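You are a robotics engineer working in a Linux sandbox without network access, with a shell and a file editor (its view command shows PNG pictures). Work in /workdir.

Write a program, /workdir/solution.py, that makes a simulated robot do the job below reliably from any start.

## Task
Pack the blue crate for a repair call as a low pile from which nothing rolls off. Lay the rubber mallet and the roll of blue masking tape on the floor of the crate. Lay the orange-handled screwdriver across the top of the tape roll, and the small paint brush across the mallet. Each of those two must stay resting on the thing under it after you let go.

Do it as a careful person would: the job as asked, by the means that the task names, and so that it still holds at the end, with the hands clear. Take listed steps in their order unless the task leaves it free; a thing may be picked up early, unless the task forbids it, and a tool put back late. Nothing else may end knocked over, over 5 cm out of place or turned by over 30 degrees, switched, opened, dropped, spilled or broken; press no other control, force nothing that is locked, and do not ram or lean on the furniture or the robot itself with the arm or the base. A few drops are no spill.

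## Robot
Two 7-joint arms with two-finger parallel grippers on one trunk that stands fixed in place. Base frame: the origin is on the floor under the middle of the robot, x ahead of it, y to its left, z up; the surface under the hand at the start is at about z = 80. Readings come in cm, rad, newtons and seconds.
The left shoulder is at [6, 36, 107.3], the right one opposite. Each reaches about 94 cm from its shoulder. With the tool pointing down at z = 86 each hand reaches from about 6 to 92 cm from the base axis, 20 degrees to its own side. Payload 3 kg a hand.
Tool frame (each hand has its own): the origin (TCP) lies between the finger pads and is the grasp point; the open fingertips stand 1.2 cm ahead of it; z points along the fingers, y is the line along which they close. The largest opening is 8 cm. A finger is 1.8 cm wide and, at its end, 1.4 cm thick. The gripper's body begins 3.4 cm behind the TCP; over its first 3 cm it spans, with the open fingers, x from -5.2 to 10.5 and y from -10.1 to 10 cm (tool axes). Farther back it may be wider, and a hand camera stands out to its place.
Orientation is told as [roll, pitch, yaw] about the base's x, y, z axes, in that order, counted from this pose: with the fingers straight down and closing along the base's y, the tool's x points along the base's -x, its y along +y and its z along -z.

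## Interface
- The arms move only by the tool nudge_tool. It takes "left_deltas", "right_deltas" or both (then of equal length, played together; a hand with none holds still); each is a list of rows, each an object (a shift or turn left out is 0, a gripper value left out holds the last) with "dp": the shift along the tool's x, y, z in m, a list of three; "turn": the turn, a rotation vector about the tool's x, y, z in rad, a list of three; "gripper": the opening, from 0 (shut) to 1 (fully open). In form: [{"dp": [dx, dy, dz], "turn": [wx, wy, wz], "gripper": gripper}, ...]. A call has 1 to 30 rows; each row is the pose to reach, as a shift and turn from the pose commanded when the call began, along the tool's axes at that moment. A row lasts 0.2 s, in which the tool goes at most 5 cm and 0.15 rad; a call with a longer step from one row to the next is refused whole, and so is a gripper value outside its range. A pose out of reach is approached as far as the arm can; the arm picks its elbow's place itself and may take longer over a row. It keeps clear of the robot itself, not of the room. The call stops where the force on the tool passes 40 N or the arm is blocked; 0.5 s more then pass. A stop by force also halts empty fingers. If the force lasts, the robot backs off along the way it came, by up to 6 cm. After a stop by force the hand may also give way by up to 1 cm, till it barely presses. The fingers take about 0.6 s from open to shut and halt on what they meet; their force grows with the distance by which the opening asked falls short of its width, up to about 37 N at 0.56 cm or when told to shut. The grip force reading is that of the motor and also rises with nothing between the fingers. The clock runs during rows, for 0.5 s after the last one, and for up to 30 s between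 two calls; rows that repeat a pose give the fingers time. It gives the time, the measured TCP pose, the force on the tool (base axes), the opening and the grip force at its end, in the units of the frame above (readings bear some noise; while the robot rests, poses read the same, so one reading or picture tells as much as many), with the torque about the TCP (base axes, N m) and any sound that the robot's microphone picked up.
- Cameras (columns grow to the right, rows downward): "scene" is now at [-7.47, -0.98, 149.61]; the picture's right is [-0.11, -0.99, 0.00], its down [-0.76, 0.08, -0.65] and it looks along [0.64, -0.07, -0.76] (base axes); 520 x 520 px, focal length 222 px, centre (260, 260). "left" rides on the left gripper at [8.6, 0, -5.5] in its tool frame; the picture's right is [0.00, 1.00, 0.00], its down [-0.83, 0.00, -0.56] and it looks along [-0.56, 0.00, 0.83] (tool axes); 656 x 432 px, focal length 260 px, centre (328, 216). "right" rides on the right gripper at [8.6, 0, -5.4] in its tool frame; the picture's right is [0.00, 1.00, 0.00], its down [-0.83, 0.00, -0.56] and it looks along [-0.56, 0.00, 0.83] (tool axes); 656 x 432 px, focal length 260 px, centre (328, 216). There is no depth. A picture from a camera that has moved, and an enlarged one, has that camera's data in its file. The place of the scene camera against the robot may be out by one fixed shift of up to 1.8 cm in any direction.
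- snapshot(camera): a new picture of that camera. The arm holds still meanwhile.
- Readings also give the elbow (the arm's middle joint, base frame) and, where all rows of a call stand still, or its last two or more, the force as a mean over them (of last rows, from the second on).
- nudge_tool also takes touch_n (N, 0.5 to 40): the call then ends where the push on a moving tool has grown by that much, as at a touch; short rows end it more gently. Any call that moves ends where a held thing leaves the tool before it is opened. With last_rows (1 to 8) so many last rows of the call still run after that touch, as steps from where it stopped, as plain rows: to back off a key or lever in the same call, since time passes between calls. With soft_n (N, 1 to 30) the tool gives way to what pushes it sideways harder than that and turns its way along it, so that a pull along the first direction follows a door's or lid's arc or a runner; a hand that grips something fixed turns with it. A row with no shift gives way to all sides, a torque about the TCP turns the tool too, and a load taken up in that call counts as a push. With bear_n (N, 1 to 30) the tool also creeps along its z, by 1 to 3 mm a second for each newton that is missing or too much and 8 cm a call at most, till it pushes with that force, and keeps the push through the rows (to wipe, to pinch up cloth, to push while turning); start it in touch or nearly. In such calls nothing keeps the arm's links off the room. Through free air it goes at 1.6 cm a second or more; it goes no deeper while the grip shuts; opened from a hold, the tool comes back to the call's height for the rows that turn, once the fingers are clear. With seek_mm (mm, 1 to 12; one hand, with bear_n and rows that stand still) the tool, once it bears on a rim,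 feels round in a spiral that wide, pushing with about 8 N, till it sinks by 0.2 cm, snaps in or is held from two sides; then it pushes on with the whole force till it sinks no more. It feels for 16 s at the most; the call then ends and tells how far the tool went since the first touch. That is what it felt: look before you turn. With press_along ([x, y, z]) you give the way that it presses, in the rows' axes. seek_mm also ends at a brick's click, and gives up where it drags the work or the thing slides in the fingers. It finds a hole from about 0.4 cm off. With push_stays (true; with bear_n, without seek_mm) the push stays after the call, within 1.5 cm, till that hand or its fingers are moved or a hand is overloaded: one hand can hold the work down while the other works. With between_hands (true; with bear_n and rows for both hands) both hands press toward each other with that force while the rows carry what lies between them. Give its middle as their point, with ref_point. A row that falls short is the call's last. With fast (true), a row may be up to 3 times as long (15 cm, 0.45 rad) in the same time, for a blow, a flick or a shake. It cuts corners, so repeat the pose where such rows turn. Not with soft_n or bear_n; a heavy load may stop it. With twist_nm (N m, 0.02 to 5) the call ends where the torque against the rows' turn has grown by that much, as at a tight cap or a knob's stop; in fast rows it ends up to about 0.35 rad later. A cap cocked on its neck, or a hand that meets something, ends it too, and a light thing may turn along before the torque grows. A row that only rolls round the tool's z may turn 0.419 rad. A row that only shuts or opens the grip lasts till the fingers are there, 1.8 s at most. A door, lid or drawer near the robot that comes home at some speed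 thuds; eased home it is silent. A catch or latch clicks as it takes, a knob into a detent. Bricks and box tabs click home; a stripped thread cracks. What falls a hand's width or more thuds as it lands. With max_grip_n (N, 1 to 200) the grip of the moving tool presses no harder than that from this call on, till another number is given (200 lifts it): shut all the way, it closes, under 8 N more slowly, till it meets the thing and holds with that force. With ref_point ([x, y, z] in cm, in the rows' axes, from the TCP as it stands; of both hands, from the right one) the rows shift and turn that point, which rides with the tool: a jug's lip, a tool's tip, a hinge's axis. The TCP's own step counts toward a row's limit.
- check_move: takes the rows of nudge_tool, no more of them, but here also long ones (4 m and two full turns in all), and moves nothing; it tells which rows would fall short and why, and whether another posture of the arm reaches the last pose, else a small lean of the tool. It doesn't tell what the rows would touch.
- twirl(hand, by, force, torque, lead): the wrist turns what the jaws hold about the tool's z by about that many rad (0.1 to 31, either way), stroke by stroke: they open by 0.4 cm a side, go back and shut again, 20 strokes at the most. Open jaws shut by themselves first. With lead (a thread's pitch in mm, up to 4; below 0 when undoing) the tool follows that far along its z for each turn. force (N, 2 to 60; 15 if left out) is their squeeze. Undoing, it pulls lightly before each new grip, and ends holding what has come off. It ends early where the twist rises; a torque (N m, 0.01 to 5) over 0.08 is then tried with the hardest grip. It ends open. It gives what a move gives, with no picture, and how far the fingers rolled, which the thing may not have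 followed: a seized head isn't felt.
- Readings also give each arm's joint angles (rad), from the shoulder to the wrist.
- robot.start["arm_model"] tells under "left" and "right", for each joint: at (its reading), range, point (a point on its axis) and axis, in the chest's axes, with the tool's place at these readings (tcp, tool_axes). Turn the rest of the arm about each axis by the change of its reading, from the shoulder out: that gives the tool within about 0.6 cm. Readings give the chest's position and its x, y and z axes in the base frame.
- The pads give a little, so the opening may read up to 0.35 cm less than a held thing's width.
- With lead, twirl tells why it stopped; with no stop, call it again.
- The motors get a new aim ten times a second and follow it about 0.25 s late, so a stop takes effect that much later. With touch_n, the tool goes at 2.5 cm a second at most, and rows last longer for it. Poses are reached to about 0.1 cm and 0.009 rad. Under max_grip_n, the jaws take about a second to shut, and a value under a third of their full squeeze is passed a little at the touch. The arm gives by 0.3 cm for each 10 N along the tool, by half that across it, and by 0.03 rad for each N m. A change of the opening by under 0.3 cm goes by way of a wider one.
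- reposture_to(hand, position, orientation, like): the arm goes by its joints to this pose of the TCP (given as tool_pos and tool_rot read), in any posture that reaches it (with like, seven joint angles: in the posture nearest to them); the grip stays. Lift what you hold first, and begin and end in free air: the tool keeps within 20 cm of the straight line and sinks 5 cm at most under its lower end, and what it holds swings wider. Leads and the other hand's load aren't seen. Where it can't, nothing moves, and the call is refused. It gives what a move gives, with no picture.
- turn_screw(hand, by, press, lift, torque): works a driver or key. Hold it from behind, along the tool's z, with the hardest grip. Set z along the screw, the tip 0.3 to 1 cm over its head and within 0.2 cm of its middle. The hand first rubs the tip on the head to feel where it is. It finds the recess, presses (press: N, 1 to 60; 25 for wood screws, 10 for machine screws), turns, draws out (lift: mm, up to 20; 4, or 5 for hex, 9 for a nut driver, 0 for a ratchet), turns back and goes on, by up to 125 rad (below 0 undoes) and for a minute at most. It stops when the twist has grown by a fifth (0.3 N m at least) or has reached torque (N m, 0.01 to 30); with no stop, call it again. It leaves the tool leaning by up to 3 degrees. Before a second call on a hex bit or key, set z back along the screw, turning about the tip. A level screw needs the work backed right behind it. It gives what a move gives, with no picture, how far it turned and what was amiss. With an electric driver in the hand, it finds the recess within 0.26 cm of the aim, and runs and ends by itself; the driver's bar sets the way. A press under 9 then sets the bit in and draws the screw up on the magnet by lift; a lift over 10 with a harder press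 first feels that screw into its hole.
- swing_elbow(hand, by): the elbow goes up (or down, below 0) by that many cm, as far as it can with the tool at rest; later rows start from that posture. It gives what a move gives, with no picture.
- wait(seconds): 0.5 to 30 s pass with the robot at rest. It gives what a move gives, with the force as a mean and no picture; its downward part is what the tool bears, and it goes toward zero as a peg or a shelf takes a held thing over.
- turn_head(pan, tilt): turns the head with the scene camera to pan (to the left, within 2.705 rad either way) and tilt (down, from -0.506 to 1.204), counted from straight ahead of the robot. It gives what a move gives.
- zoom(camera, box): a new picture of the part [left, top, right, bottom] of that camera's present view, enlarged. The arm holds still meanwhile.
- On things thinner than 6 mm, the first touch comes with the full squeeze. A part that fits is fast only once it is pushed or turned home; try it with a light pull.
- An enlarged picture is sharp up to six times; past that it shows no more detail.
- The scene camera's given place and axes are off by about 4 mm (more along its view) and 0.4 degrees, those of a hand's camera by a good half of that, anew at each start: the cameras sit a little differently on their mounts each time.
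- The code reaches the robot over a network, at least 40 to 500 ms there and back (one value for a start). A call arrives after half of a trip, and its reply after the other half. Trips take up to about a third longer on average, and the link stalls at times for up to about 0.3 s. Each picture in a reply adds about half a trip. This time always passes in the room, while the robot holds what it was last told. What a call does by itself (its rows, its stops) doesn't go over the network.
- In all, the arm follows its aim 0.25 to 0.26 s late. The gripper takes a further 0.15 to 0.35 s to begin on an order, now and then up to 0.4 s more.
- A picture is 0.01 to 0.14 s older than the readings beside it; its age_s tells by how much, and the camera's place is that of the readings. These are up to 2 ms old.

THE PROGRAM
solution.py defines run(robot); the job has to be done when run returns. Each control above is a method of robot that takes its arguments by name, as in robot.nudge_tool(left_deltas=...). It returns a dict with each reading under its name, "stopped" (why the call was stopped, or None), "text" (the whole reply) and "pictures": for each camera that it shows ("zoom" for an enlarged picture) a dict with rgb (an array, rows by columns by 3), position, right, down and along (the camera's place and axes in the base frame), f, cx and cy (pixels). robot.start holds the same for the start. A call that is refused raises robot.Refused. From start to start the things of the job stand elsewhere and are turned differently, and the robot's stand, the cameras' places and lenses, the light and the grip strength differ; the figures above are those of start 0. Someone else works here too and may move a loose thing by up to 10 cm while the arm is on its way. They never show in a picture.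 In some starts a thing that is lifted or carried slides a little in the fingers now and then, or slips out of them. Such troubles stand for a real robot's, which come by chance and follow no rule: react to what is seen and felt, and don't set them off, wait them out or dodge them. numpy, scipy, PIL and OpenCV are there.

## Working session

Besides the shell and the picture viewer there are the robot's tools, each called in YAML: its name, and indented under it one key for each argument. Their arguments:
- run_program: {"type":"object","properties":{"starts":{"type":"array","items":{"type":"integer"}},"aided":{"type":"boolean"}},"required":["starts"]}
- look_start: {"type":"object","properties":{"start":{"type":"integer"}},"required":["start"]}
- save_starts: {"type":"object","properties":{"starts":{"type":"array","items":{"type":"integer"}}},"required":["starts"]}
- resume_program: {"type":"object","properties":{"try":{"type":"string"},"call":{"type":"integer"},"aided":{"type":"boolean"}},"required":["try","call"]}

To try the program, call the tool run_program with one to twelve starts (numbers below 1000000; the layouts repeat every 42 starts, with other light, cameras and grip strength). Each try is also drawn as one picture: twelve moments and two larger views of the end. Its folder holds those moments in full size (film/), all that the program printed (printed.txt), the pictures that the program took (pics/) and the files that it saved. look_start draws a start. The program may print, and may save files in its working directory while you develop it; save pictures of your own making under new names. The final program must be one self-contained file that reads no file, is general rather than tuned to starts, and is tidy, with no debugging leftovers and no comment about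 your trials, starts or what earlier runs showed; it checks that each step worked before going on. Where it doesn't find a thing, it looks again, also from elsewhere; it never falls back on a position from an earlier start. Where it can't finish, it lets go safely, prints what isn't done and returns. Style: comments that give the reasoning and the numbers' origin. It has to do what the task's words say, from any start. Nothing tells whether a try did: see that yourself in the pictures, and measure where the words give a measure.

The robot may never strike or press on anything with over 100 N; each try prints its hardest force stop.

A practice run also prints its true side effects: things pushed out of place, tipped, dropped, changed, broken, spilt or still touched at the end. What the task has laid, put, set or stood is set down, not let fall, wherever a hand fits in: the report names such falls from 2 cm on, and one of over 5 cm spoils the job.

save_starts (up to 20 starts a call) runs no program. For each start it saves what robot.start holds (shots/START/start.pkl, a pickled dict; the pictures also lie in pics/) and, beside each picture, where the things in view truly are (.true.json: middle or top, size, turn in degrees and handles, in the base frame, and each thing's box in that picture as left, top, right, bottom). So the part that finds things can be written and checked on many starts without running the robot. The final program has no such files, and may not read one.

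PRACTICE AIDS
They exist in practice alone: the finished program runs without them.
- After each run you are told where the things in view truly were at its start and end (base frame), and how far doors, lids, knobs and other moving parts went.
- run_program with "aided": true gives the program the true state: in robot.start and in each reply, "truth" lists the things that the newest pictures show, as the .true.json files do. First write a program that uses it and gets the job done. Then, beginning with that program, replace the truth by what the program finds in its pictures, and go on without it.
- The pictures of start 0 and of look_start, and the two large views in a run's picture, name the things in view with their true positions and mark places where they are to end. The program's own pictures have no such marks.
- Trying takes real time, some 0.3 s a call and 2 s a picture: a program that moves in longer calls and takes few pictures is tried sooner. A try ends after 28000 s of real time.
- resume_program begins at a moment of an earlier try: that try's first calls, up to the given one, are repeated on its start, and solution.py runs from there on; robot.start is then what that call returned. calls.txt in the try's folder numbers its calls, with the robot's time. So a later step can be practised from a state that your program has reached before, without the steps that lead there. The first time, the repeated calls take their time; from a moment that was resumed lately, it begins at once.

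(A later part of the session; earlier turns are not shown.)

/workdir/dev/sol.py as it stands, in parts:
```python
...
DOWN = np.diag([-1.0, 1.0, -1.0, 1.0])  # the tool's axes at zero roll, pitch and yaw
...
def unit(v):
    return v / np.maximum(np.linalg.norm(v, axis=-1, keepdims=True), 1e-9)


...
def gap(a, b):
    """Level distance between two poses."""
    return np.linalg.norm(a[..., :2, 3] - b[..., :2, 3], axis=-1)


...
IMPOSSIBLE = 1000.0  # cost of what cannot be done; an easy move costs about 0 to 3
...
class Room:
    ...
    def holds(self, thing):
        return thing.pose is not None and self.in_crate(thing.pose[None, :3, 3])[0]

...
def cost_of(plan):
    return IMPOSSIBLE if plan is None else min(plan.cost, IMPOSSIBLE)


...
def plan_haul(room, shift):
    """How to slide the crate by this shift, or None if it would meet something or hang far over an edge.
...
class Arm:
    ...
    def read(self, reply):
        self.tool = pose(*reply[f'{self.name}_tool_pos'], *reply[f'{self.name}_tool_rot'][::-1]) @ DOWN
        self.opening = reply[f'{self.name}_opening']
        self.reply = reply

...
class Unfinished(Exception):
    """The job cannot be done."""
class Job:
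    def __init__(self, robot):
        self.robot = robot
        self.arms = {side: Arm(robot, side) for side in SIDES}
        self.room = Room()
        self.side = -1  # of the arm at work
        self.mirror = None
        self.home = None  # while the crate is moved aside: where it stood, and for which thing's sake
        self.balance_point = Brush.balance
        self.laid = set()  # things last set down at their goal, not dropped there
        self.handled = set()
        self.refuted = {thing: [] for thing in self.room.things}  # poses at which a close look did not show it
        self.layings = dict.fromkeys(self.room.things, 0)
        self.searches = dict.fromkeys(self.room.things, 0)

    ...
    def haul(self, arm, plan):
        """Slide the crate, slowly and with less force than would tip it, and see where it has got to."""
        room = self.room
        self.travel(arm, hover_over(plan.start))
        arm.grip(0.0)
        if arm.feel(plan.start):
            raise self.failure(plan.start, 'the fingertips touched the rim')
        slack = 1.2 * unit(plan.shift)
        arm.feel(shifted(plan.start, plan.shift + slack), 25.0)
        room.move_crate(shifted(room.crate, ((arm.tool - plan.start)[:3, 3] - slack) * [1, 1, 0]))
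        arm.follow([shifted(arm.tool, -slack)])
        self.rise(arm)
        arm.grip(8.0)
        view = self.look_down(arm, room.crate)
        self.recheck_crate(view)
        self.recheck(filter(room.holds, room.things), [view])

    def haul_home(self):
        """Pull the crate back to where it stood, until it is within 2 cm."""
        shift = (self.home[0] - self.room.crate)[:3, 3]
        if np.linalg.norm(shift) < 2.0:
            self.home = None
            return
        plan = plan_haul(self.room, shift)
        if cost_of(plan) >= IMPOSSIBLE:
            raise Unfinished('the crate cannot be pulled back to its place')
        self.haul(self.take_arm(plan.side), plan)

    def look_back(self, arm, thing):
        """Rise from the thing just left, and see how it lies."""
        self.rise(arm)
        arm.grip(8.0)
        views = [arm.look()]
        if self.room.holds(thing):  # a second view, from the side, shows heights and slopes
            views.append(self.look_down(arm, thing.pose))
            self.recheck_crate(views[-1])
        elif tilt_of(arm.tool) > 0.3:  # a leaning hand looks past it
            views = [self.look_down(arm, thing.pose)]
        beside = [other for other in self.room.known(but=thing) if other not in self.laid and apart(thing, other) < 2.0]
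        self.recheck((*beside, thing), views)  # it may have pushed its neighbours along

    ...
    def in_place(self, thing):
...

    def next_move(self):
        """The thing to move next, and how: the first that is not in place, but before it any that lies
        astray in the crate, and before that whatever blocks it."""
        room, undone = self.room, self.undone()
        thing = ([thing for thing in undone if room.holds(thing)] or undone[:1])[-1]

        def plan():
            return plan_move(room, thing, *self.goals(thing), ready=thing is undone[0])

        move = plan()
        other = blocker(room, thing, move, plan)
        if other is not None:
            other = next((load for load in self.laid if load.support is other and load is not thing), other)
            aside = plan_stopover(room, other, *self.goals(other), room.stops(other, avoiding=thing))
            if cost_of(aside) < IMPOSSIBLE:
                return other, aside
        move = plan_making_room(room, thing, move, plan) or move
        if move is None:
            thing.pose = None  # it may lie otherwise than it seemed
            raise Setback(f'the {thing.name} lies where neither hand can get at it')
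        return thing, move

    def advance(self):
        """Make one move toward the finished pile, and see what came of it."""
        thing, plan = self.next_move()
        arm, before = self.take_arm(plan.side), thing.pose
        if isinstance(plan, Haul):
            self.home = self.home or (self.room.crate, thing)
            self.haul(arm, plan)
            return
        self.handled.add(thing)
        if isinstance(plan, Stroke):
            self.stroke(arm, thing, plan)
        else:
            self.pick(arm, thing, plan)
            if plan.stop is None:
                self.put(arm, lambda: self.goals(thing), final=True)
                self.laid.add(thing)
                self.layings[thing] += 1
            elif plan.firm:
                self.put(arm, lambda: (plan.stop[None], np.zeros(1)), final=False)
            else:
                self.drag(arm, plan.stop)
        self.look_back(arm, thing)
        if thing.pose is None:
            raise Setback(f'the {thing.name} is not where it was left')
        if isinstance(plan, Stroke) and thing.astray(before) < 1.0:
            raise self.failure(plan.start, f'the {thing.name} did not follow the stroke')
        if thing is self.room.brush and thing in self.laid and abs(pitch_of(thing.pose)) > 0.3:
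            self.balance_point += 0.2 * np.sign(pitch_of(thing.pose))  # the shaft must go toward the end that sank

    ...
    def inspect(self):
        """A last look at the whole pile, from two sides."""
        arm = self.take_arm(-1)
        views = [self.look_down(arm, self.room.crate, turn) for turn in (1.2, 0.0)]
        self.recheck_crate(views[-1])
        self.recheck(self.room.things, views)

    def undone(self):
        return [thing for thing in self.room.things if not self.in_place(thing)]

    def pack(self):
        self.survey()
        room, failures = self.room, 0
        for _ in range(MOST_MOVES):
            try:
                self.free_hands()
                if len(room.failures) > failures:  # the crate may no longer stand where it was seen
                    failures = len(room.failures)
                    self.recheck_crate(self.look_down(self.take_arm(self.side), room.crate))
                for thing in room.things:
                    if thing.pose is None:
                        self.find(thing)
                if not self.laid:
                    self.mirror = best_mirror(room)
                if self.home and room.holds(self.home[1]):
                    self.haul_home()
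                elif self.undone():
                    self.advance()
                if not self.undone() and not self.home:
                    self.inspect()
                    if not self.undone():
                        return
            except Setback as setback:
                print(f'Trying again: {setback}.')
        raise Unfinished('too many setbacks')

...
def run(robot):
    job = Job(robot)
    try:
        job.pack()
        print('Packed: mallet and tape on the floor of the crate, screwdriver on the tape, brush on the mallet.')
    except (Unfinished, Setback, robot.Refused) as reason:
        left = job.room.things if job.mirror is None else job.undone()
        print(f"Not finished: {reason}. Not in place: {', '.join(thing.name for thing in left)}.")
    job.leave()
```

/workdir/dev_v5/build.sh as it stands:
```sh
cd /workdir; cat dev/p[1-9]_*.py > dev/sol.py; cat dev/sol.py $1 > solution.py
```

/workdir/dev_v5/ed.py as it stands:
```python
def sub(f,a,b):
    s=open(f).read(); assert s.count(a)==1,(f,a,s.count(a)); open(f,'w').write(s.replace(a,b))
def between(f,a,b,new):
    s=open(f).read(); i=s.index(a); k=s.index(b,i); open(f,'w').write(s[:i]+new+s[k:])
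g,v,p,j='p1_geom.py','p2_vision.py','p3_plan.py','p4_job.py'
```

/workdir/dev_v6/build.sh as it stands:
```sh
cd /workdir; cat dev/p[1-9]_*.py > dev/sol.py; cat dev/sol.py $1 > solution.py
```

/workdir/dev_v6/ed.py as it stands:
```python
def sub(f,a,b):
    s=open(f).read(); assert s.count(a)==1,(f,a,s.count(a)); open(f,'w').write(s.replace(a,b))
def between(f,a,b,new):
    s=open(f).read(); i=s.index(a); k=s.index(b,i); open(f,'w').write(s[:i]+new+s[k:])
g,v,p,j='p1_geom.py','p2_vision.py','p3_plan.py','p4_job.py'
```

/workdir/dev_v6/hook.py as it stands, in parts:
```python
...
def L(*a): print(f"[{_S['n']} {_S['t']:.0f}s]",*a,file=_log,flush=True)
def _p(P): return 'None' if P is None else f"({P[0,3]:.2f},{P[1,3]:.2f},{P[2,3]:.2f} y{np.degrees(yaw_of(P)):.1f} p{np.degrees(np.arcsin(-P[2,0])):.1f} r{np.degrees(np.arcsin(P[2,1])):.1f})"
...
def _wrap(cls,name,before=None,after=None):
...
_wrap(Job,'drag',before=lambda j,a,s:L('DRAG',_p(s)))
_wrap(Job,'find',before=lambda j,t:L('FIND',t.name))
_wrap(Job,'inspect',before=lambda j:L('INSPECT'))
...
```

```bash
cd /workdir/dev; cat > x1.py <<'E'
s=open('hook.py').read()
if "'haul'" not in s:
    s=s.replace("_wrap(Job,'find'","_wrap(Job,'haul',before=lambda j,a,p:L('HAUL',a.name,f'c{p.cost:.1f}',_p(p.start@DOWN),p.shift.round(1)),after=lambda r,j,a,p:L(' hauled',_p(j.room.crate)))\n_wrap(Job,'find'")
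    open('hook.py','w').write(s)
E
python x1.py; bash build.sh dev/hook.py; awk 'length>120' sol.py
```

```text
(no output)
```

run_program:
  starts: [23]
  aided: true

```text
start 23: the program ran to its end; ended at 533 s after 212 calls; force stops 0; side effects: none; picture: runs/028_start23/film.png
truly, at the start (base frame, cm): rubber mallet middle [69.6, 35.0, 82.9], turned -180.0 degrees; blue crate top [64.0, -4.0, 80.6], turned 88.0 degrees; masking tape middle [80.3, 47.0, 81.2], turned -90.0 degrees; cross screwdriver middle [96.0, -20.2, 81.5], turned -60.0 degrees; paint brush middle [60.2, -34.7, 80.6], turned 33.0 degrees; blue crate middle [64.0, -4.0, 87.5], turned 88.0 degrees
truly, at the end (base frame, cm): rubber mallet middle [68.2, -2.9, 83.5], turned -113.0 degrees; blue crate top [63.8, -3.1, 80.6], turned 89.0 degrees; masking tape middle [61.9, 5.4, 81.8], turned -88.0 degrees; cross screwdriver middle [64.7, 7.4, 83.9], turned 38.0 degrees; paint brush middle [66.8, -5.9, 84.3], turned -23.0 degrees
Packed: mallet and tape on the floor of the crate, screwdriver on the tape, brush on the mallet.
```

View /workdir/runs/028_start23/film.png

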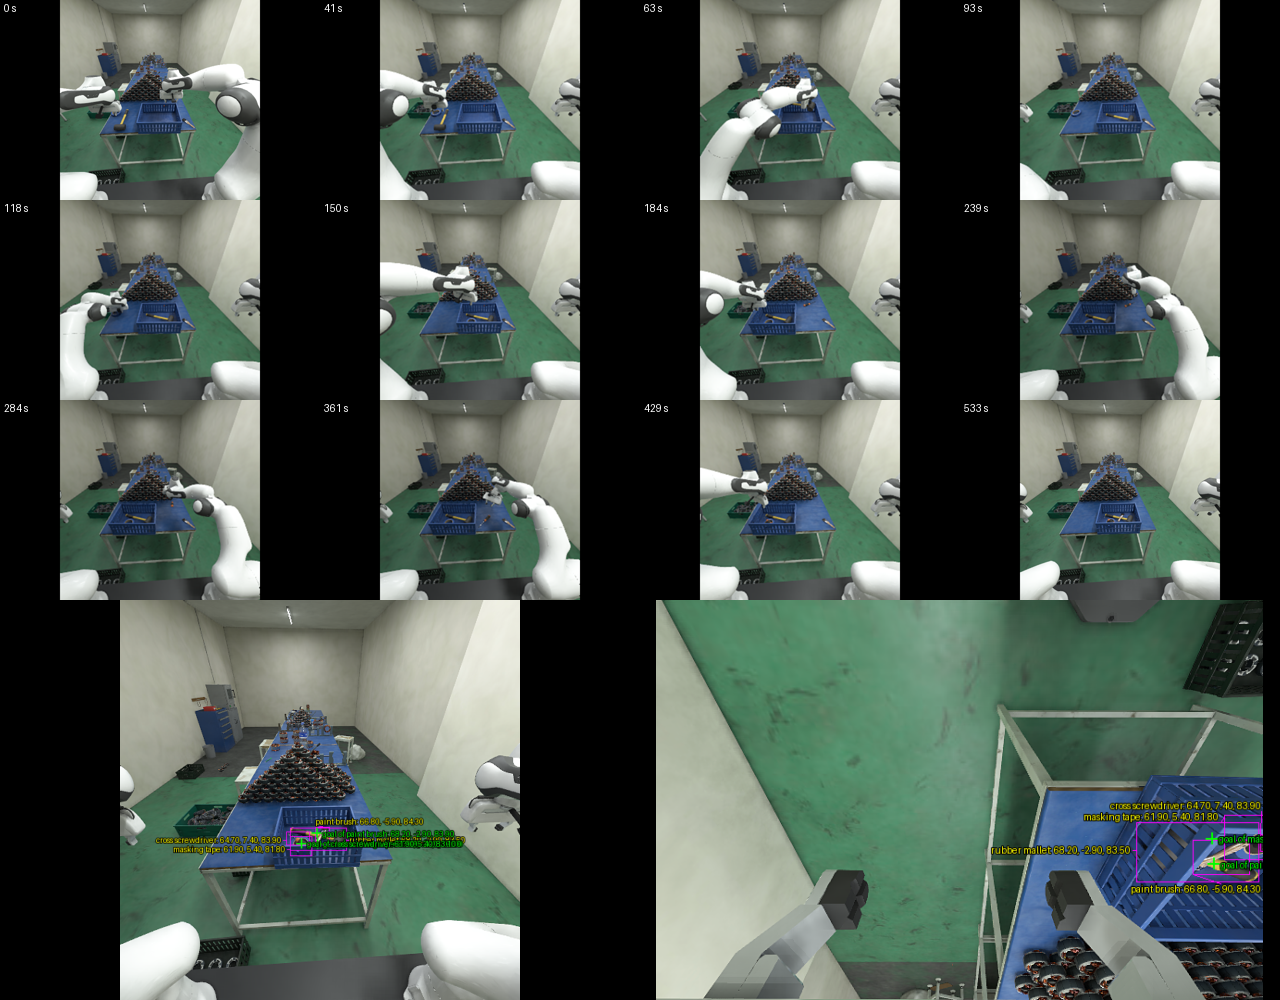

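```bash
cd /workdir; grep -v -e ' held' -e ' below' -e 'carry z' runs/028_start23/log.txt | cut -c1-210
```

```text
[9 14s]  see mallet True q0.79/1.00 n9 (70.01,35.09,82.03 y179.5 p0.4 r0.1) ERR s-0.41 l-0.09 y-0.5 tz82.9 tilt0
[9 14s]  see tape True q0.93/1.00 n9 (80.31,46.95,81.26 y-47.3 p-0.1 r0.4) ERR s0.05 l0.01 y0.0 tz81.2 tilt0
[9 14s]  see screwdriver True q0.55/1.00 n9 (95.63,-20.06,81.31 y-60.7 p2.5 r-0.0) ERR s-0.30 l-0.25 y-0.7 tz81.5 tilt0
[9 14s]  see brush True q0.76/1.00 n9 (60.12,-34.88,80.60 y33.0 p0.9 r-0.0) ERR s-0.16 l-0.11 y0.0 tz80.6 tilt0
[9 14s] ADVANCE [[-0.206, -0.354], [0.536, 0.25]]
[10 35s] PICK mallet left c1.4 o5.0 tilt3 (62.51,35.16,82.27 y179.5 p-3.0 r0.1) at [7.5 0.  0.3] stop None
[13 42s]  see mallet True q0.88/0.68 n1 (68.93,35.07,82.14 y180.0 p-0.1 r-0.0) ERR s0.67 l-0.07 y-0.0 tz82.9 tilt0
[16 49s]  see mallet True q0.74/0.49 n1 (68.96,35.06,82.06 y179.8 p-1.7 r-0.0) ERR s0.64 l-0.06 y-0.2 tz82.9 tilt0
[19 56s]  gripped 2.3 (-7.44,-0.09,0.23 y0.1 p3.4 r0.3)
[28 76s]    stop  [65.17, -11.21, 82.78] [-0.9, 0.7, -2.7]
[28 76s]  down (67.99,-4.30,82.70 y-113.7 p-3.4 r-0.0) dz-0.39
[35 87s]  crate (64.01,-3.82,80.60 y87.5 p-0.0 r0.0) ERR s0.18 l0.00 y-0.5 tz87.5 tilt0
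[35 87s]  see mallet True q0.73/0.83 n1 (68.31,-4.09,82.78 y-113.8 p-1.8 r-0.2) ERR s0.30 l0.04 y0.2 tz83.5 tilt0
[35 87s] ADVANCE [[1.117, -0.689], [-0.072, -0.464]]
[36 93s] STRAIGHTEN left [0.534, -0.991, -0.841, 2.4, -0.674, 1.545, -0.002]
[37 96s]   -> [-0.49, -0.585, -0.117, 2.456, -0.066, 1.267, -0.579]
[37 96s] PICK tape left c0.3 o4.4 tilt0 (81.34,42.36,81.55 y-167.3 p0.4 r-0.1) at [0.  4.7 0.3] stop None
[40 103s]  see tape True q0.99/1.00 n1 (80.03,46.95,81.19 y-45.0 p-1.0 r0.2) ERR s0.05 l-0.27 y0.0 tz81.2 tilt0
[43 111s]  see tape True q1.00/0.86 n1 (80.06,46.95,81.13 y-41.6 p-1.1 r-0.0) ERR s0.05 l-0.24 y0.0 tz81.2 tilt0
[46 118s]  gripped 1.81 (-0.23,-4.74,-0.45 y-0.1 p0.1 r0.2)
[55 137s]    stop  [62.88, -0.09, 82.32] [1.0, -0.1, -1.2]
[55 137s]  down (61.86,4.28,81.85 y-167.5 p-0.0 r0.0) dz-0.04
[62 150s]  crate (63.96,-3.82,80.60 y87.5 p-0.0 r0.0) ERR s0.18 l0.05 y-0.5 tz87.5 tilt0
[62 150s]  see tape True q0.91/1.00 n1 (62.15,4.41,81.97 y-171.8 p-0.5 r0.0) ERR s0.09 l-0.05 y0.0 tz81.8 tilt0
[62 150s] ADVANCE [[0.422, 0.101], [-0.072, -0.464]]
[62 150s] HAUL left c0.0 (63.96,12.29,94.00 y0.0 p-0.0 r0.0) [ 0. 24.  0.]
[73 189s]  crate (64.00,19.68,80.60 y87.2 p-0.0 r0.0) ERR s0.28 l-0.08 y0.2 tz87.5 tilt0
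[73 189s]  see mallet True q0.73/1.00 n1 (68.50,19.46,82.67 y-114.4 p-1.6 r-0.2) ERR s-0.10 l0.07 y0.6 tz83.5 tilt0
[73 189s]  see tape True q0.98/1.00 n1 (62.41,27.73,81.83 y-172.5 p-0.2 r-0.0) ERR s0.07 l0.11 y0.0 tz81.8 tilt0
[73 189s]  hauled (64.00,19.68,80.60 y87.2 p-0.0 r0.0)
[73 189s] ADVANCE [[0.272, 0.002], [-0.072, -0.464]]
[74 196s] STROKE screwdriver right c19.8 (92.87,-13.52,84.41 y180.0 p41.3 r-0.0) (89.49,-15.61,84.40 y180.0 p28.9 r-0.0)
[78 210s]  see screwdriver True q0.82/0.75 n1 (95.81,-19.95,81.30 y-60.2 p1.8 r0.0) ERR s-0.31 l-0.04 y-0.2 tz81.5 tilt0
[81 216s]  see screwdriver True q0.90/0.69 n1 (95.82,-19.87,81.30 y-60.4 p2.1 r-0.0) ERR s-0.38 l0.01 y-0.4 tz81.5 tilt0
[83 223s]    stop  [93.1, -13.26, 84.46] [-0.5, -1.0, 0.2]
[84 226s]  ended (89.69,-15.48,84.73 y-179.8 p29.2 r0.0)
[91 244s]  see screwdriver True q0.68/1.00 n1 (95.08,-21.11,81.26 y-56.0 p2.2 r0.1) ERR s0.26 l0.40 y2.0 tz81.5 tilt65
[91 244s] ADVANCE [[-0.103, -0.435], [0.204, -0.098]]
[91 244s] STROKE screwdriver right c15.6 (92.03,-10.31,81.90 y180.0 p41.3 r-0.0) (90.53,-19.68,81.89 y180.0 p28.9 r-0.0)
[95 260s]  see screwdriver True q0.86/0.70 n1 (94.69,-20.63,81.33 y-55.0 p1.8 r0.0) ERR s-0.35 l0.33 y3.0 tz81.5 tilt65
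[98 267s]  see screwdriver True q0.85/0.81 n1 (94.69,-20.61,81.28 y-54.8 p1.5 r-0.0) ERR s-0.37 l0.34 y3.2 tz81.5 tilt65
[101 279s]  ended (90.19,-19.23,81.55 y-178.7 p29.0 r-0.3)
[108 297s]  see screwdriver True q0.69/1.00 n1 (98.65,-24.12,81.21 y-11.5 p2.3 r0.4) ERR s-0.14 l0.35 y2.5 tz81.5 tilt65
[108 297s] ADVANCE [[-0.103, -0.435], [0.124, 0.005]]
[108 297s] PICK screwdriver right c11.0 o5.9 tilt28 (91.81,-22.73,81.89 y168.2 p27.5 r-0.4) at [-7.   0.   0.4] stop (63.50,-9.50,81.30 y138.5 p2.3 r0.0)
[112 311s]  see screwdriver True q0.76/1.00 n1 (98.51,-24.05,81.31 y-11.4 p2.2 r0.0) ERR s-0.30 l0.39 y2.6 tz81.5 tilt65
[115 318s]  see screwdriver True q0.87/0.90 n1 (98.53,-24.05,81.30 y-11.5 p2.5 r0.0) ERR s-0.27 l0.39 y2.5 tz81.5 tilt65
[118 325s]  gripped 3.29 (-5.92,-0.12,-3.93 y-180.0 p29.9 r0.2)
[131 355s]    stop  [69.2, -14.3, 81.79] [-0.3, 0.3, 0.9]
[131 355s]  down (63.50,-9.50,81.30 y138.5 p2.3 r0.0) dz-0.22
[138 367s]  see screwdriver True q0.75/1.00 n1 (63.74,-9.50,81.30 y138.7 p2.2 r0.0) ERR s-0.24 l0.19 y2.7 tz81.5 tilt65
[138 367s] ADVANCE [[-0.103, -0.435], [0.36, 0.07]]
[139 371s] PICK screwdriver left c1.3 o5.8 tilt8 (67.47,-12.81,81.90 y-41.6 p-6.8 r4.6) at [-5.   0.   0.4] stop None
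[143 382s]  see screwdriver True q0.84/0.74 n1 (63.78,-9.71,81.32 y138.5 p2.9 r-0.0) ERR s-0.41 l0.31 y2.5 tz81.5 tilt65
[146 389s]  see screwdriver True q0.86/0.75 n1 (63.69,-9.73,81.29 y138.5 p3.0 r-0.1) ERR s-0.36 l0.39 y2.5 tz81.5 tilt65
[149 395s]  gripped 3.24 (-5.22,0.01,0.00 y-180.0 p-4.5 r0.3)
[158 415s]    stop  [60.47, 26.27, 84.94] [0.3, 0.1, -0.7]
[158 415s]  down (64.29,29.45,84.04 y37.5 p4.0 r-0.0) dz0.13
[166 431s]  crate (63.99,19.63,80.60 y87.2 p-0.0 r0.0) ERR s0.23 l-0.08 y0.2 tz87.5 tilt0
[166 431s]  see screwdriver True q0.61/0.87 n1 (64.68,29.81,84.17 y39.0 p7.9 r-0.1) ERR s-0.22 l0.42 y3.0 tz83.9 tilt63
[167 437s] HAUL right c0.0 (63.97,3.51,94.00 y0.0 p-0.0 r0.0) [ -0.  -23.4   0. ]
[179 470s]  crate (63.98,-3.36,80.60 y87.8 p-0.0 r0.0) ERR s-0.26 l-0.18 y-1.2 tz87.5 tilt0
[179 470s]  see mallet True q0.76/1.00 n1 (68.35,-2.73,82.63 y-112.8 p-1.6 r-0.2) ERR s-0.21 l0.07 y0.2 tz83.5 tilt0
[179 470s]  see tape True q0.81/1.00 n1 (62.00,5.38,81.85 y-170.6 p0.3 r-0.1) ERR s0.02 l0.10 y0.0 tz81.8 tilt0
[179 470s]  see screwdriver True q0.66/1.00 n1 (63.99,7.00,84.25 y41.9 p13.7 r0.5) ERR s-0.75 l0.20 y3.9 tz83.9 tilt64
[179 470s]  hauled (63.98,-3.36,80.60 y87.8 p-0.0 r0.0)
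[179 470s] ADVANCE [[-0.513, -0.099], [0.288, 0.232]]
[179 470s] PICK brush right c3.8 o6.1 tilt6 (62.22,-33.52,81.54 y33.0 p-6.0 r-0.0) at [ 2.5 -0.   1. ] stop None
[182 476s]  see brush True q0.87/0.90 n1 (60.22,-34.71,80.60 y33.0 p0.5 r0.0) ERR s0.01 l-0.02 y-0.0 tz80.6 tilt0
[185 483s]  see brush True q0.90/0.89 n1 (60.25,-34.79,80.59 y33.0 p1.0 r-0.0) ERR s-0.01 l-0.10 y0.0 tz80.6 tilt0
[188 490s]  gripped 3.45 (-2.49,0.04,-0.80 y-0.1 p6.9 r-0.2)
[197 508s]    stop  [68.78, -6.62, 85.44] [-0.4, -0.4, 0.2]
[197 508s]  down (66.73,-5.89,84.09 y-22.1 p0.2 r-1.5) dz0.13
[198 508s]  crossing [0.61 2.95] true [0.38 3.2 ] (66.62,-5.87,84.09 y-22.0 p-0.5 r-1.6)
[200 509s]  crossing [0.5  3.02] true [0.25 3.25] (66.70,-5.95,84.08 y-21.9 p-0.6 r-1.7)
[207 519s]  crate (63.88,-3.21,80.60 y88.0 p-0.0 r0.0) ERR s-0.10 l-0.08 y-1.0 tz87.5 tilt0
[207 519s]  see brush True q0.74/0.68 n1 (66.68,-5.79,84.27 y-22.8 p12.3 r-0.7) ERR s-0.15 l0.05 y0.2 tz84.3 tilt11
[207 519s] INSPECT
[211 526s]  crate (63.78,-3.15,80.60 y88.2 p-0.0 r0.0) ERR s-0.05 l0.02 y-0.8 tz87.5 tilt0
[211 526s]  see mallet True q0.76/0.90 n1 (68.26,-2.64,82.67 y-113.1 p-1.5 r0.2) ERR s-0.26 l-0.04 y-0.1 tz83.5 tilt0
[211 526s]  see tape True q0.95/0.63 n1 (61.93,5.39,81.89 y-165.5 p0.4 r0.4) ERR s0.02 l0.03 y0.0 tz81.8 tilt0
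[211 526s]  see screwdriver True q0.61/1.00 n1 (64.38,7.39,84.11 y41.2 p9.1 r0.1) ERR s-0.26 l0.19 y3.2 tz83.9 tilt64
[211 526s]  see brush True q0.79/0.71 n1 (66.66,-5.62,84.30 y-21.9 p13.9 r-1.7) ERR s-0.24 l0.20 y1.1 tz84.3 tilt11
[212 532s] END real 663 layings {'mallet': 1, 'tape': 1, 'screwdriver': 1, 'brush': 1}
```

```bash
cd /workdir/dev; cp -r ../dev ../dev_v7; cat > x1.py <<'E'
from ed import *
sub(j,"""        self.home = None  # while the crate is moved aside: where it stood, and for which thing's sake
""","""        self.home = None  # where the crate stood, if it had to be moved aside,
        self.sake = None  # and for which thing's sake that was
""")
sub(j,'''"""Slide the crate, slowly and with less force than would tip it, and see where it has got to."""''',
 '''"""Slide the crate slowly, so that the pile in it stays, and see where it has got to."""''')
sub(j,"""        slack = 1.2 * unit(plan.shift)
""","""        slack = 1.2 * unit(plan.shift)  # between the fingertips and the wall
""")
between(j,"    def haul_home(self):","    def look_back(self","")
sub(j,'''    def next_move(self):
        """The thing to move next, and how: the first that is not in place, but before it any that lies
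        astray in the crate, and before that whatever blocks it."""
        room, undone = self.room, self.undone()
''','''    def undone(self):
        return [thing for thing in self.room.things if not self.in_place(thing)]

    def crate_aside(self):
        return self.home is not None and gap(self.home, self.room.crate) > 2.0

    def next_move(self):
        """The thing to move next, and how: the first that is not in place, but before it any that lies
        astray in the crate, and before that whatever blocks it. The crate goes back as soon as it can."""
        room, undone = self.room, self.undone()
        if self.crate_aside() and room.holds(self.sake):
            back = plan_haul(room, (self.home - room.crate)[:3, 3])
            if cost_of(back) < IMPOSSIBLE:
                return self.sake, back
            if not undone:
                raise Unfinished('the crate cannot be pulled back')
''')
sub(j,"""            self.home = self.home or (self.room.crate, thing)
""","""            self.home, self.sake = self.home if self.crate_aside() else self.room.crate, thing
""")
sub(j,'''    def undone(self):
        return [thing for thing in self.room.things if not self.in_place(thing)]

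    def pack(self):''','''    def done(self):
        return not self.undone() and not self.crate_aside()

    def pack(self):''')
sub(j,"""                if self.home and room.holds(self.home[1]):
                    self.haul_home()
                elif self.undone():
                    self.advance()
                if not self.undone() and not self.home:
                    self.inspect()
                    if not self.undone():
                        return
""","""                if not self.done():
                    self.advance()
                if self.done():
                    self.inspect()
                    if self.done():
                        return
""")
sub(j,"""        left = job.room.things if job.mirror is None else job.undone()
        print(f"Not finished: {reason}. Not in place: {', '.join(thing.name for thing in left)}.")
""","""        left = [thing.name for thing in job.undone()] + ['crate'] * job.crate_aside()
        print(f"Not finished: {reason}. Not in place: {', '.join(left)}.")
""")
E
PYTHONPATH=. python x1.py; bash build.sh dev/hook.py; awk 'length>120' sol.py; python -m pyflakes sol.py 2>&1 | head; cat t25.py; cat t3.py; cat slips.py
```

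```text
python3.13: No module named pyflakes
# planner on layouts 20.. from the surveys of their runs
from rp import *
import sys,time,t3
from t21 import room_from
def one(run):
    t0=time.time(); S=shots(run); r=room_from(run,sorted(S)[3]); ok,line,_=t3.simulate(r); return f'{run} {line} {time.time()-t0:.1f}'
if __name__=='__main__':
    from multiprocessing import Pool
    for l in Pool(2).imap(one,sys.argv[1:]): print(l,flush=True)
from data import *
from sol import *
import time,sys
TB={0:(47,-55.5,38,100,-42),2:(47,-45.5,47.5,100,-31.5),6:(52,-55.5,38,105,-42),11:(47,-50.5,43,100,-36.5),14:(52,-50.5,43,105,-36.5)}
for k,j in((10,6),(12,6),(17,14),(18,14)):TB[k]=TB[j]
def room_of(k):
    T=truth(k); r=Room(); r.near,r.right,r.left,r.pile_front,r.pile_end=TB.get(k,TB[0])
    r.crate=pose(*T['crate']['centre'][:2],FLOOR_Z,np.radians(T['crate']['yaw']))
    for t in r.things: t.pose=t.lying(*T[t.name]['centre'][:2],np.radians(T[t.name]['yaw']))
    return r
def job_of(r):
    j=Job.__new__(Job); j.room=r; j.laid=set(); j.handled=set(); j.layings=dict.fromkeys(r.things,0); j.mirror=None; j.home=None; return j
def simulate(r,j=None,most=16):
    j=j or job_of(r)
    if j.mirror is None: j.mirror=best_mirror(r)
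    line=str(j.mirror); log=[]; last=None
    for it in range(most):
        if j.home and r.holds(j.home[1]):
            h=plan_haul(r,(j.home[0]-r.crate)[:3,3]); line+=f' home({cost_of(h):.0f})'; r.move_crate(j.home[0]); j.home=None
        if not j.undone(): return True,line,log
        try: t,p=j.next_move()
        except Setback as e: return False,line+f' NONE {e}',log
        if t is not last: line+=' | '+t.name[:3]
        last=t; log.append((t,t.pose,p)); S='LR'[p.side<0]; j.laid.discard(t)
        if isinstance(p,Haul):
            j.home=j.home or (r.crate,t); r.move_crate(shifted(r.crate,p.shift)); line+=f' haul{S}({p.cost:.0f},{p.shift[0]:.0f},{p.shift[1]:.0f})'
        elif isinstance(p,Stroke):
            d=(p.end[:3,3]-p.start[:3,3])*[1,1,0]; line+=f" stroke{S}({p.cost:.0f},{np.degrees(tilt_of(p.start)):.0f}d,z{p.start[2,3]:.1f},{d[0]:.0f},{d[1]:.0f})"; t.pose=p.result
        elif p.stop is not None:
            line+=f" {'lift' if p.firm else 'drag'}{S}({p.cost:.0f},{np.degrees(tilt_of(p.tool)):.0f}d{'*' if p.opening==8 else ''}->{p.stop[0,3]:.0f},{p.stop[1,3]:.0f},{np.degrees(yaw_of(p.stop)):.0f})"; t.pose=t.lying(*p.stop[:2,3],yaw_of(p.stop),r.surface(p.stop))
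        else:
            line+=f" {S}({p.cost:.0f},{np.degrees(tilt_of(p.tool)):.0f}d{'*' if p.opening==8 else ''})"
            g=r.places(p.side,t,*j.goals(t),(inverse(p.gripped)@p.tool)[None],p.width)
            if g[0][0]>=IMPOSSIBLE: line+='!'
            t.pose=g[2][0]; j.laid.add(t); j.layings[t]+=1
    return False,line+' STUCK',log
def one(k):
    t0=time.time(); ok,line,_=simulate(room_of(k)); return f'{k} {line} {time.time()-t0:.1f}'
if __name__=='__main__':
    from multiprocessing import Pool
    for l in Pool(4).imap(one,[int(a) for a in sys.argv[1:]] or range(20)): print(l,flush=True)
import glob,re,sys
for f in sorted(glob.glob('/workdir/runs/*/log.txt')):
    L=open(f).read().split('\n')
    for i,l in enumerate(L):
        if 'slipped out' in l:
            name=re.search(r'the (\w+) slipped',l).group(1)
            prev=L[i-1]
            forced=any('FORCED' in x for x in L[max(0,i-2):i])
            at=re.search(r'\[(-?[\d.]+), (-?[\d.]+), (-?[\d.]+)\]',prev)
            pick=[x for x in L[:i] if 'PICK' in x][-1]
            nxt=next((x for x in L[i:] if f'see {name}' in x),'')
            print(f.split('/')[-2],name,'FORCED '+prev[prev.find('inside'):][:45] if forced else at and at.group(0),'| from',re.search(r'\(([^ ]*) ',pick).group(1),'| then',nxt[nxt.find('see')+5+len(name):][:110])
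```

```bash
cd /workdir/dev; cat > x1.py <<'E'
from ed import *
sub('t3.py',"j.home=None; return j","j.home=j.sake=None; return j")
between('t3.py',"        if j.home and r.holds","        try: t,p=j.next_move()","        if j.done(): return True,line,log\n")
sub('t3.py',"; j.laid.discard(t)\n","\n        if not isinstance(p,Haul): j.laid.discard(t)\n")
sub('t3.py',"j.home=j.home or (r.crate,t);","j.home,j.sake=j.home if j.crate_aside() else r.crate,t;")
E
PYTHONPATH=. python x1.py; OMP_NUM_THREADS=1 PYTHONPATH=.:$PYTHONPATH python t25.py 028_start23; OMP_NUM_THREADS=1 PYTHONPATH=.:$PYTHONPATH python t3.py
```

```text
028_start23 (1, 1) | mal L(1,3d) | tap L(0,0d) | scr haulL(0,0,24) strokeR(20,41d,z84.4,-3,-2) strokeR(12,34d,z81.9,-5,-7) liftR(6,14d->72,-10,38) L(1,8d) haulR(0,0,-24) | bru R(4,6d*) 15.8
0 (-1, -1) | mal L(11,14d*) | tap L(0,0d) | scr R(6,21d) | bru strokeR(10,28d,z81.9,8,-6) R(2,0d) 6.0
1 (1, 1) | mal liftL(6,7d->58,12,63) R(2,7d) | tap L(1,7d) | scr R(2,14d) | bru R(1,7d) 3.8
2 (-1, -1) | mal L(4,7d) | tap L(0,0d) | scr R(0,5d) | bru R(0,0d) 3.8
3 (1, 1) | mal L(2,15d) | tap L(0,0d) | scr R(2,8d) | bru R(1,0d) 4.5
4 (-1, -1) | mal liftL(5,7d->70,12,-180) R(3,7d) | tap L(1,7d) | scr R(4,9d) | bru R(1,0d) 3.9
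5 (-1, 1) | mal L(3,14d) | tap L(1,7d) | scr strokeR(19,28d,z84.4,-4,-2) R(3,9d) | bru R(1,7d) 8.0
6 (-1, -1) | mal L(4,25d) | tap L(0,0d) | bru liftR(2,7d->75,-44,126) | scr strokeR(25,48d,z84.7,-3,1) strokeR(17,48d,z81.9,-8,2) R(3,14d) | bru R(2,7d) 29.8
7 (-1, -1) | mal R(3,7d) | tap R(5,7d*) | scr R(3,5d) | bru R(1,0d) 2.6
8 (1, 1) | mal R(4,7d) | tap L(0,0d) | scr dragR(7,0d->66,-44,-21) R(1,5d) | bru R(1,0d) 7.2
9 (-1, -1) | mal liftL(6,7d->70,12,-67) R(2,7d) | tap R(1,0d) | scr strokeR(12,21d,z81.8,-2,-5) liftR(12,21d->66,8,166) R(2,5d) | bru R(1,0d) 12.1
10 (-1, 1) | mal L(1,7d) | tap liftL(6,21d->71,8,-108) R(1,0d) | scr R(10,9d*) | bru R(1,0d) 7.9
11 (-1, -1) | mal L(2,7d) | tap L(1,0d) | scr R(1,8d) | bru R(1,0d) 4.5
12 (-1, -1) | mal L(6,22d) | tap L(1,7d) | scr R(1,5d) | bru R(1,0d) 3.7
13 (1, -1) | mal L(1,7d) | tap L(1,7d) | scr strokeR(24,41d,z84.9,-4,-1) strokeR(16,28d,z84.7,-4,-1) R(4,11d) | bru R(1,0d) 22.5
14 (1, 1) | mal liftL(9,0d->59,12,86) R(1,7d) | tap liftL(7,21d->67,20,10) R(2,7d) | scr strokeR(13,34d,z82.2,-1,-5) R(4,14d) | bru R(1,0d) 6.8
15 (1, -1) | mal R(2,0d) | tap L(3,7d) | scr R(1,8d) | bru R(0,0d) 4.3
16 (1, -1) | mal R(7,0d*) | tap L(1,0d) | scr R(9,9d*) | bru R(2,0d) 6.1
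17 (-1, -1) | mal liftL(10,15d->67,20,-122) R(3,7d) | tap L(1,7d) | scr dragR(11,14d->79,-40,-146) R(2,8d) | bru R(0,0d) 6.6
18 (1, 1) | mal L(1,7d) | tap L(3,28d) | scr R(3,14d) | bru R(2,0d) 3.3
19 (1, -1) | mal L(5,14d*) | tap L(1,7d) | scr dragR(9,7d->66,-44,-135) R(1,8d) | bru R(0,0d) 4.0
```

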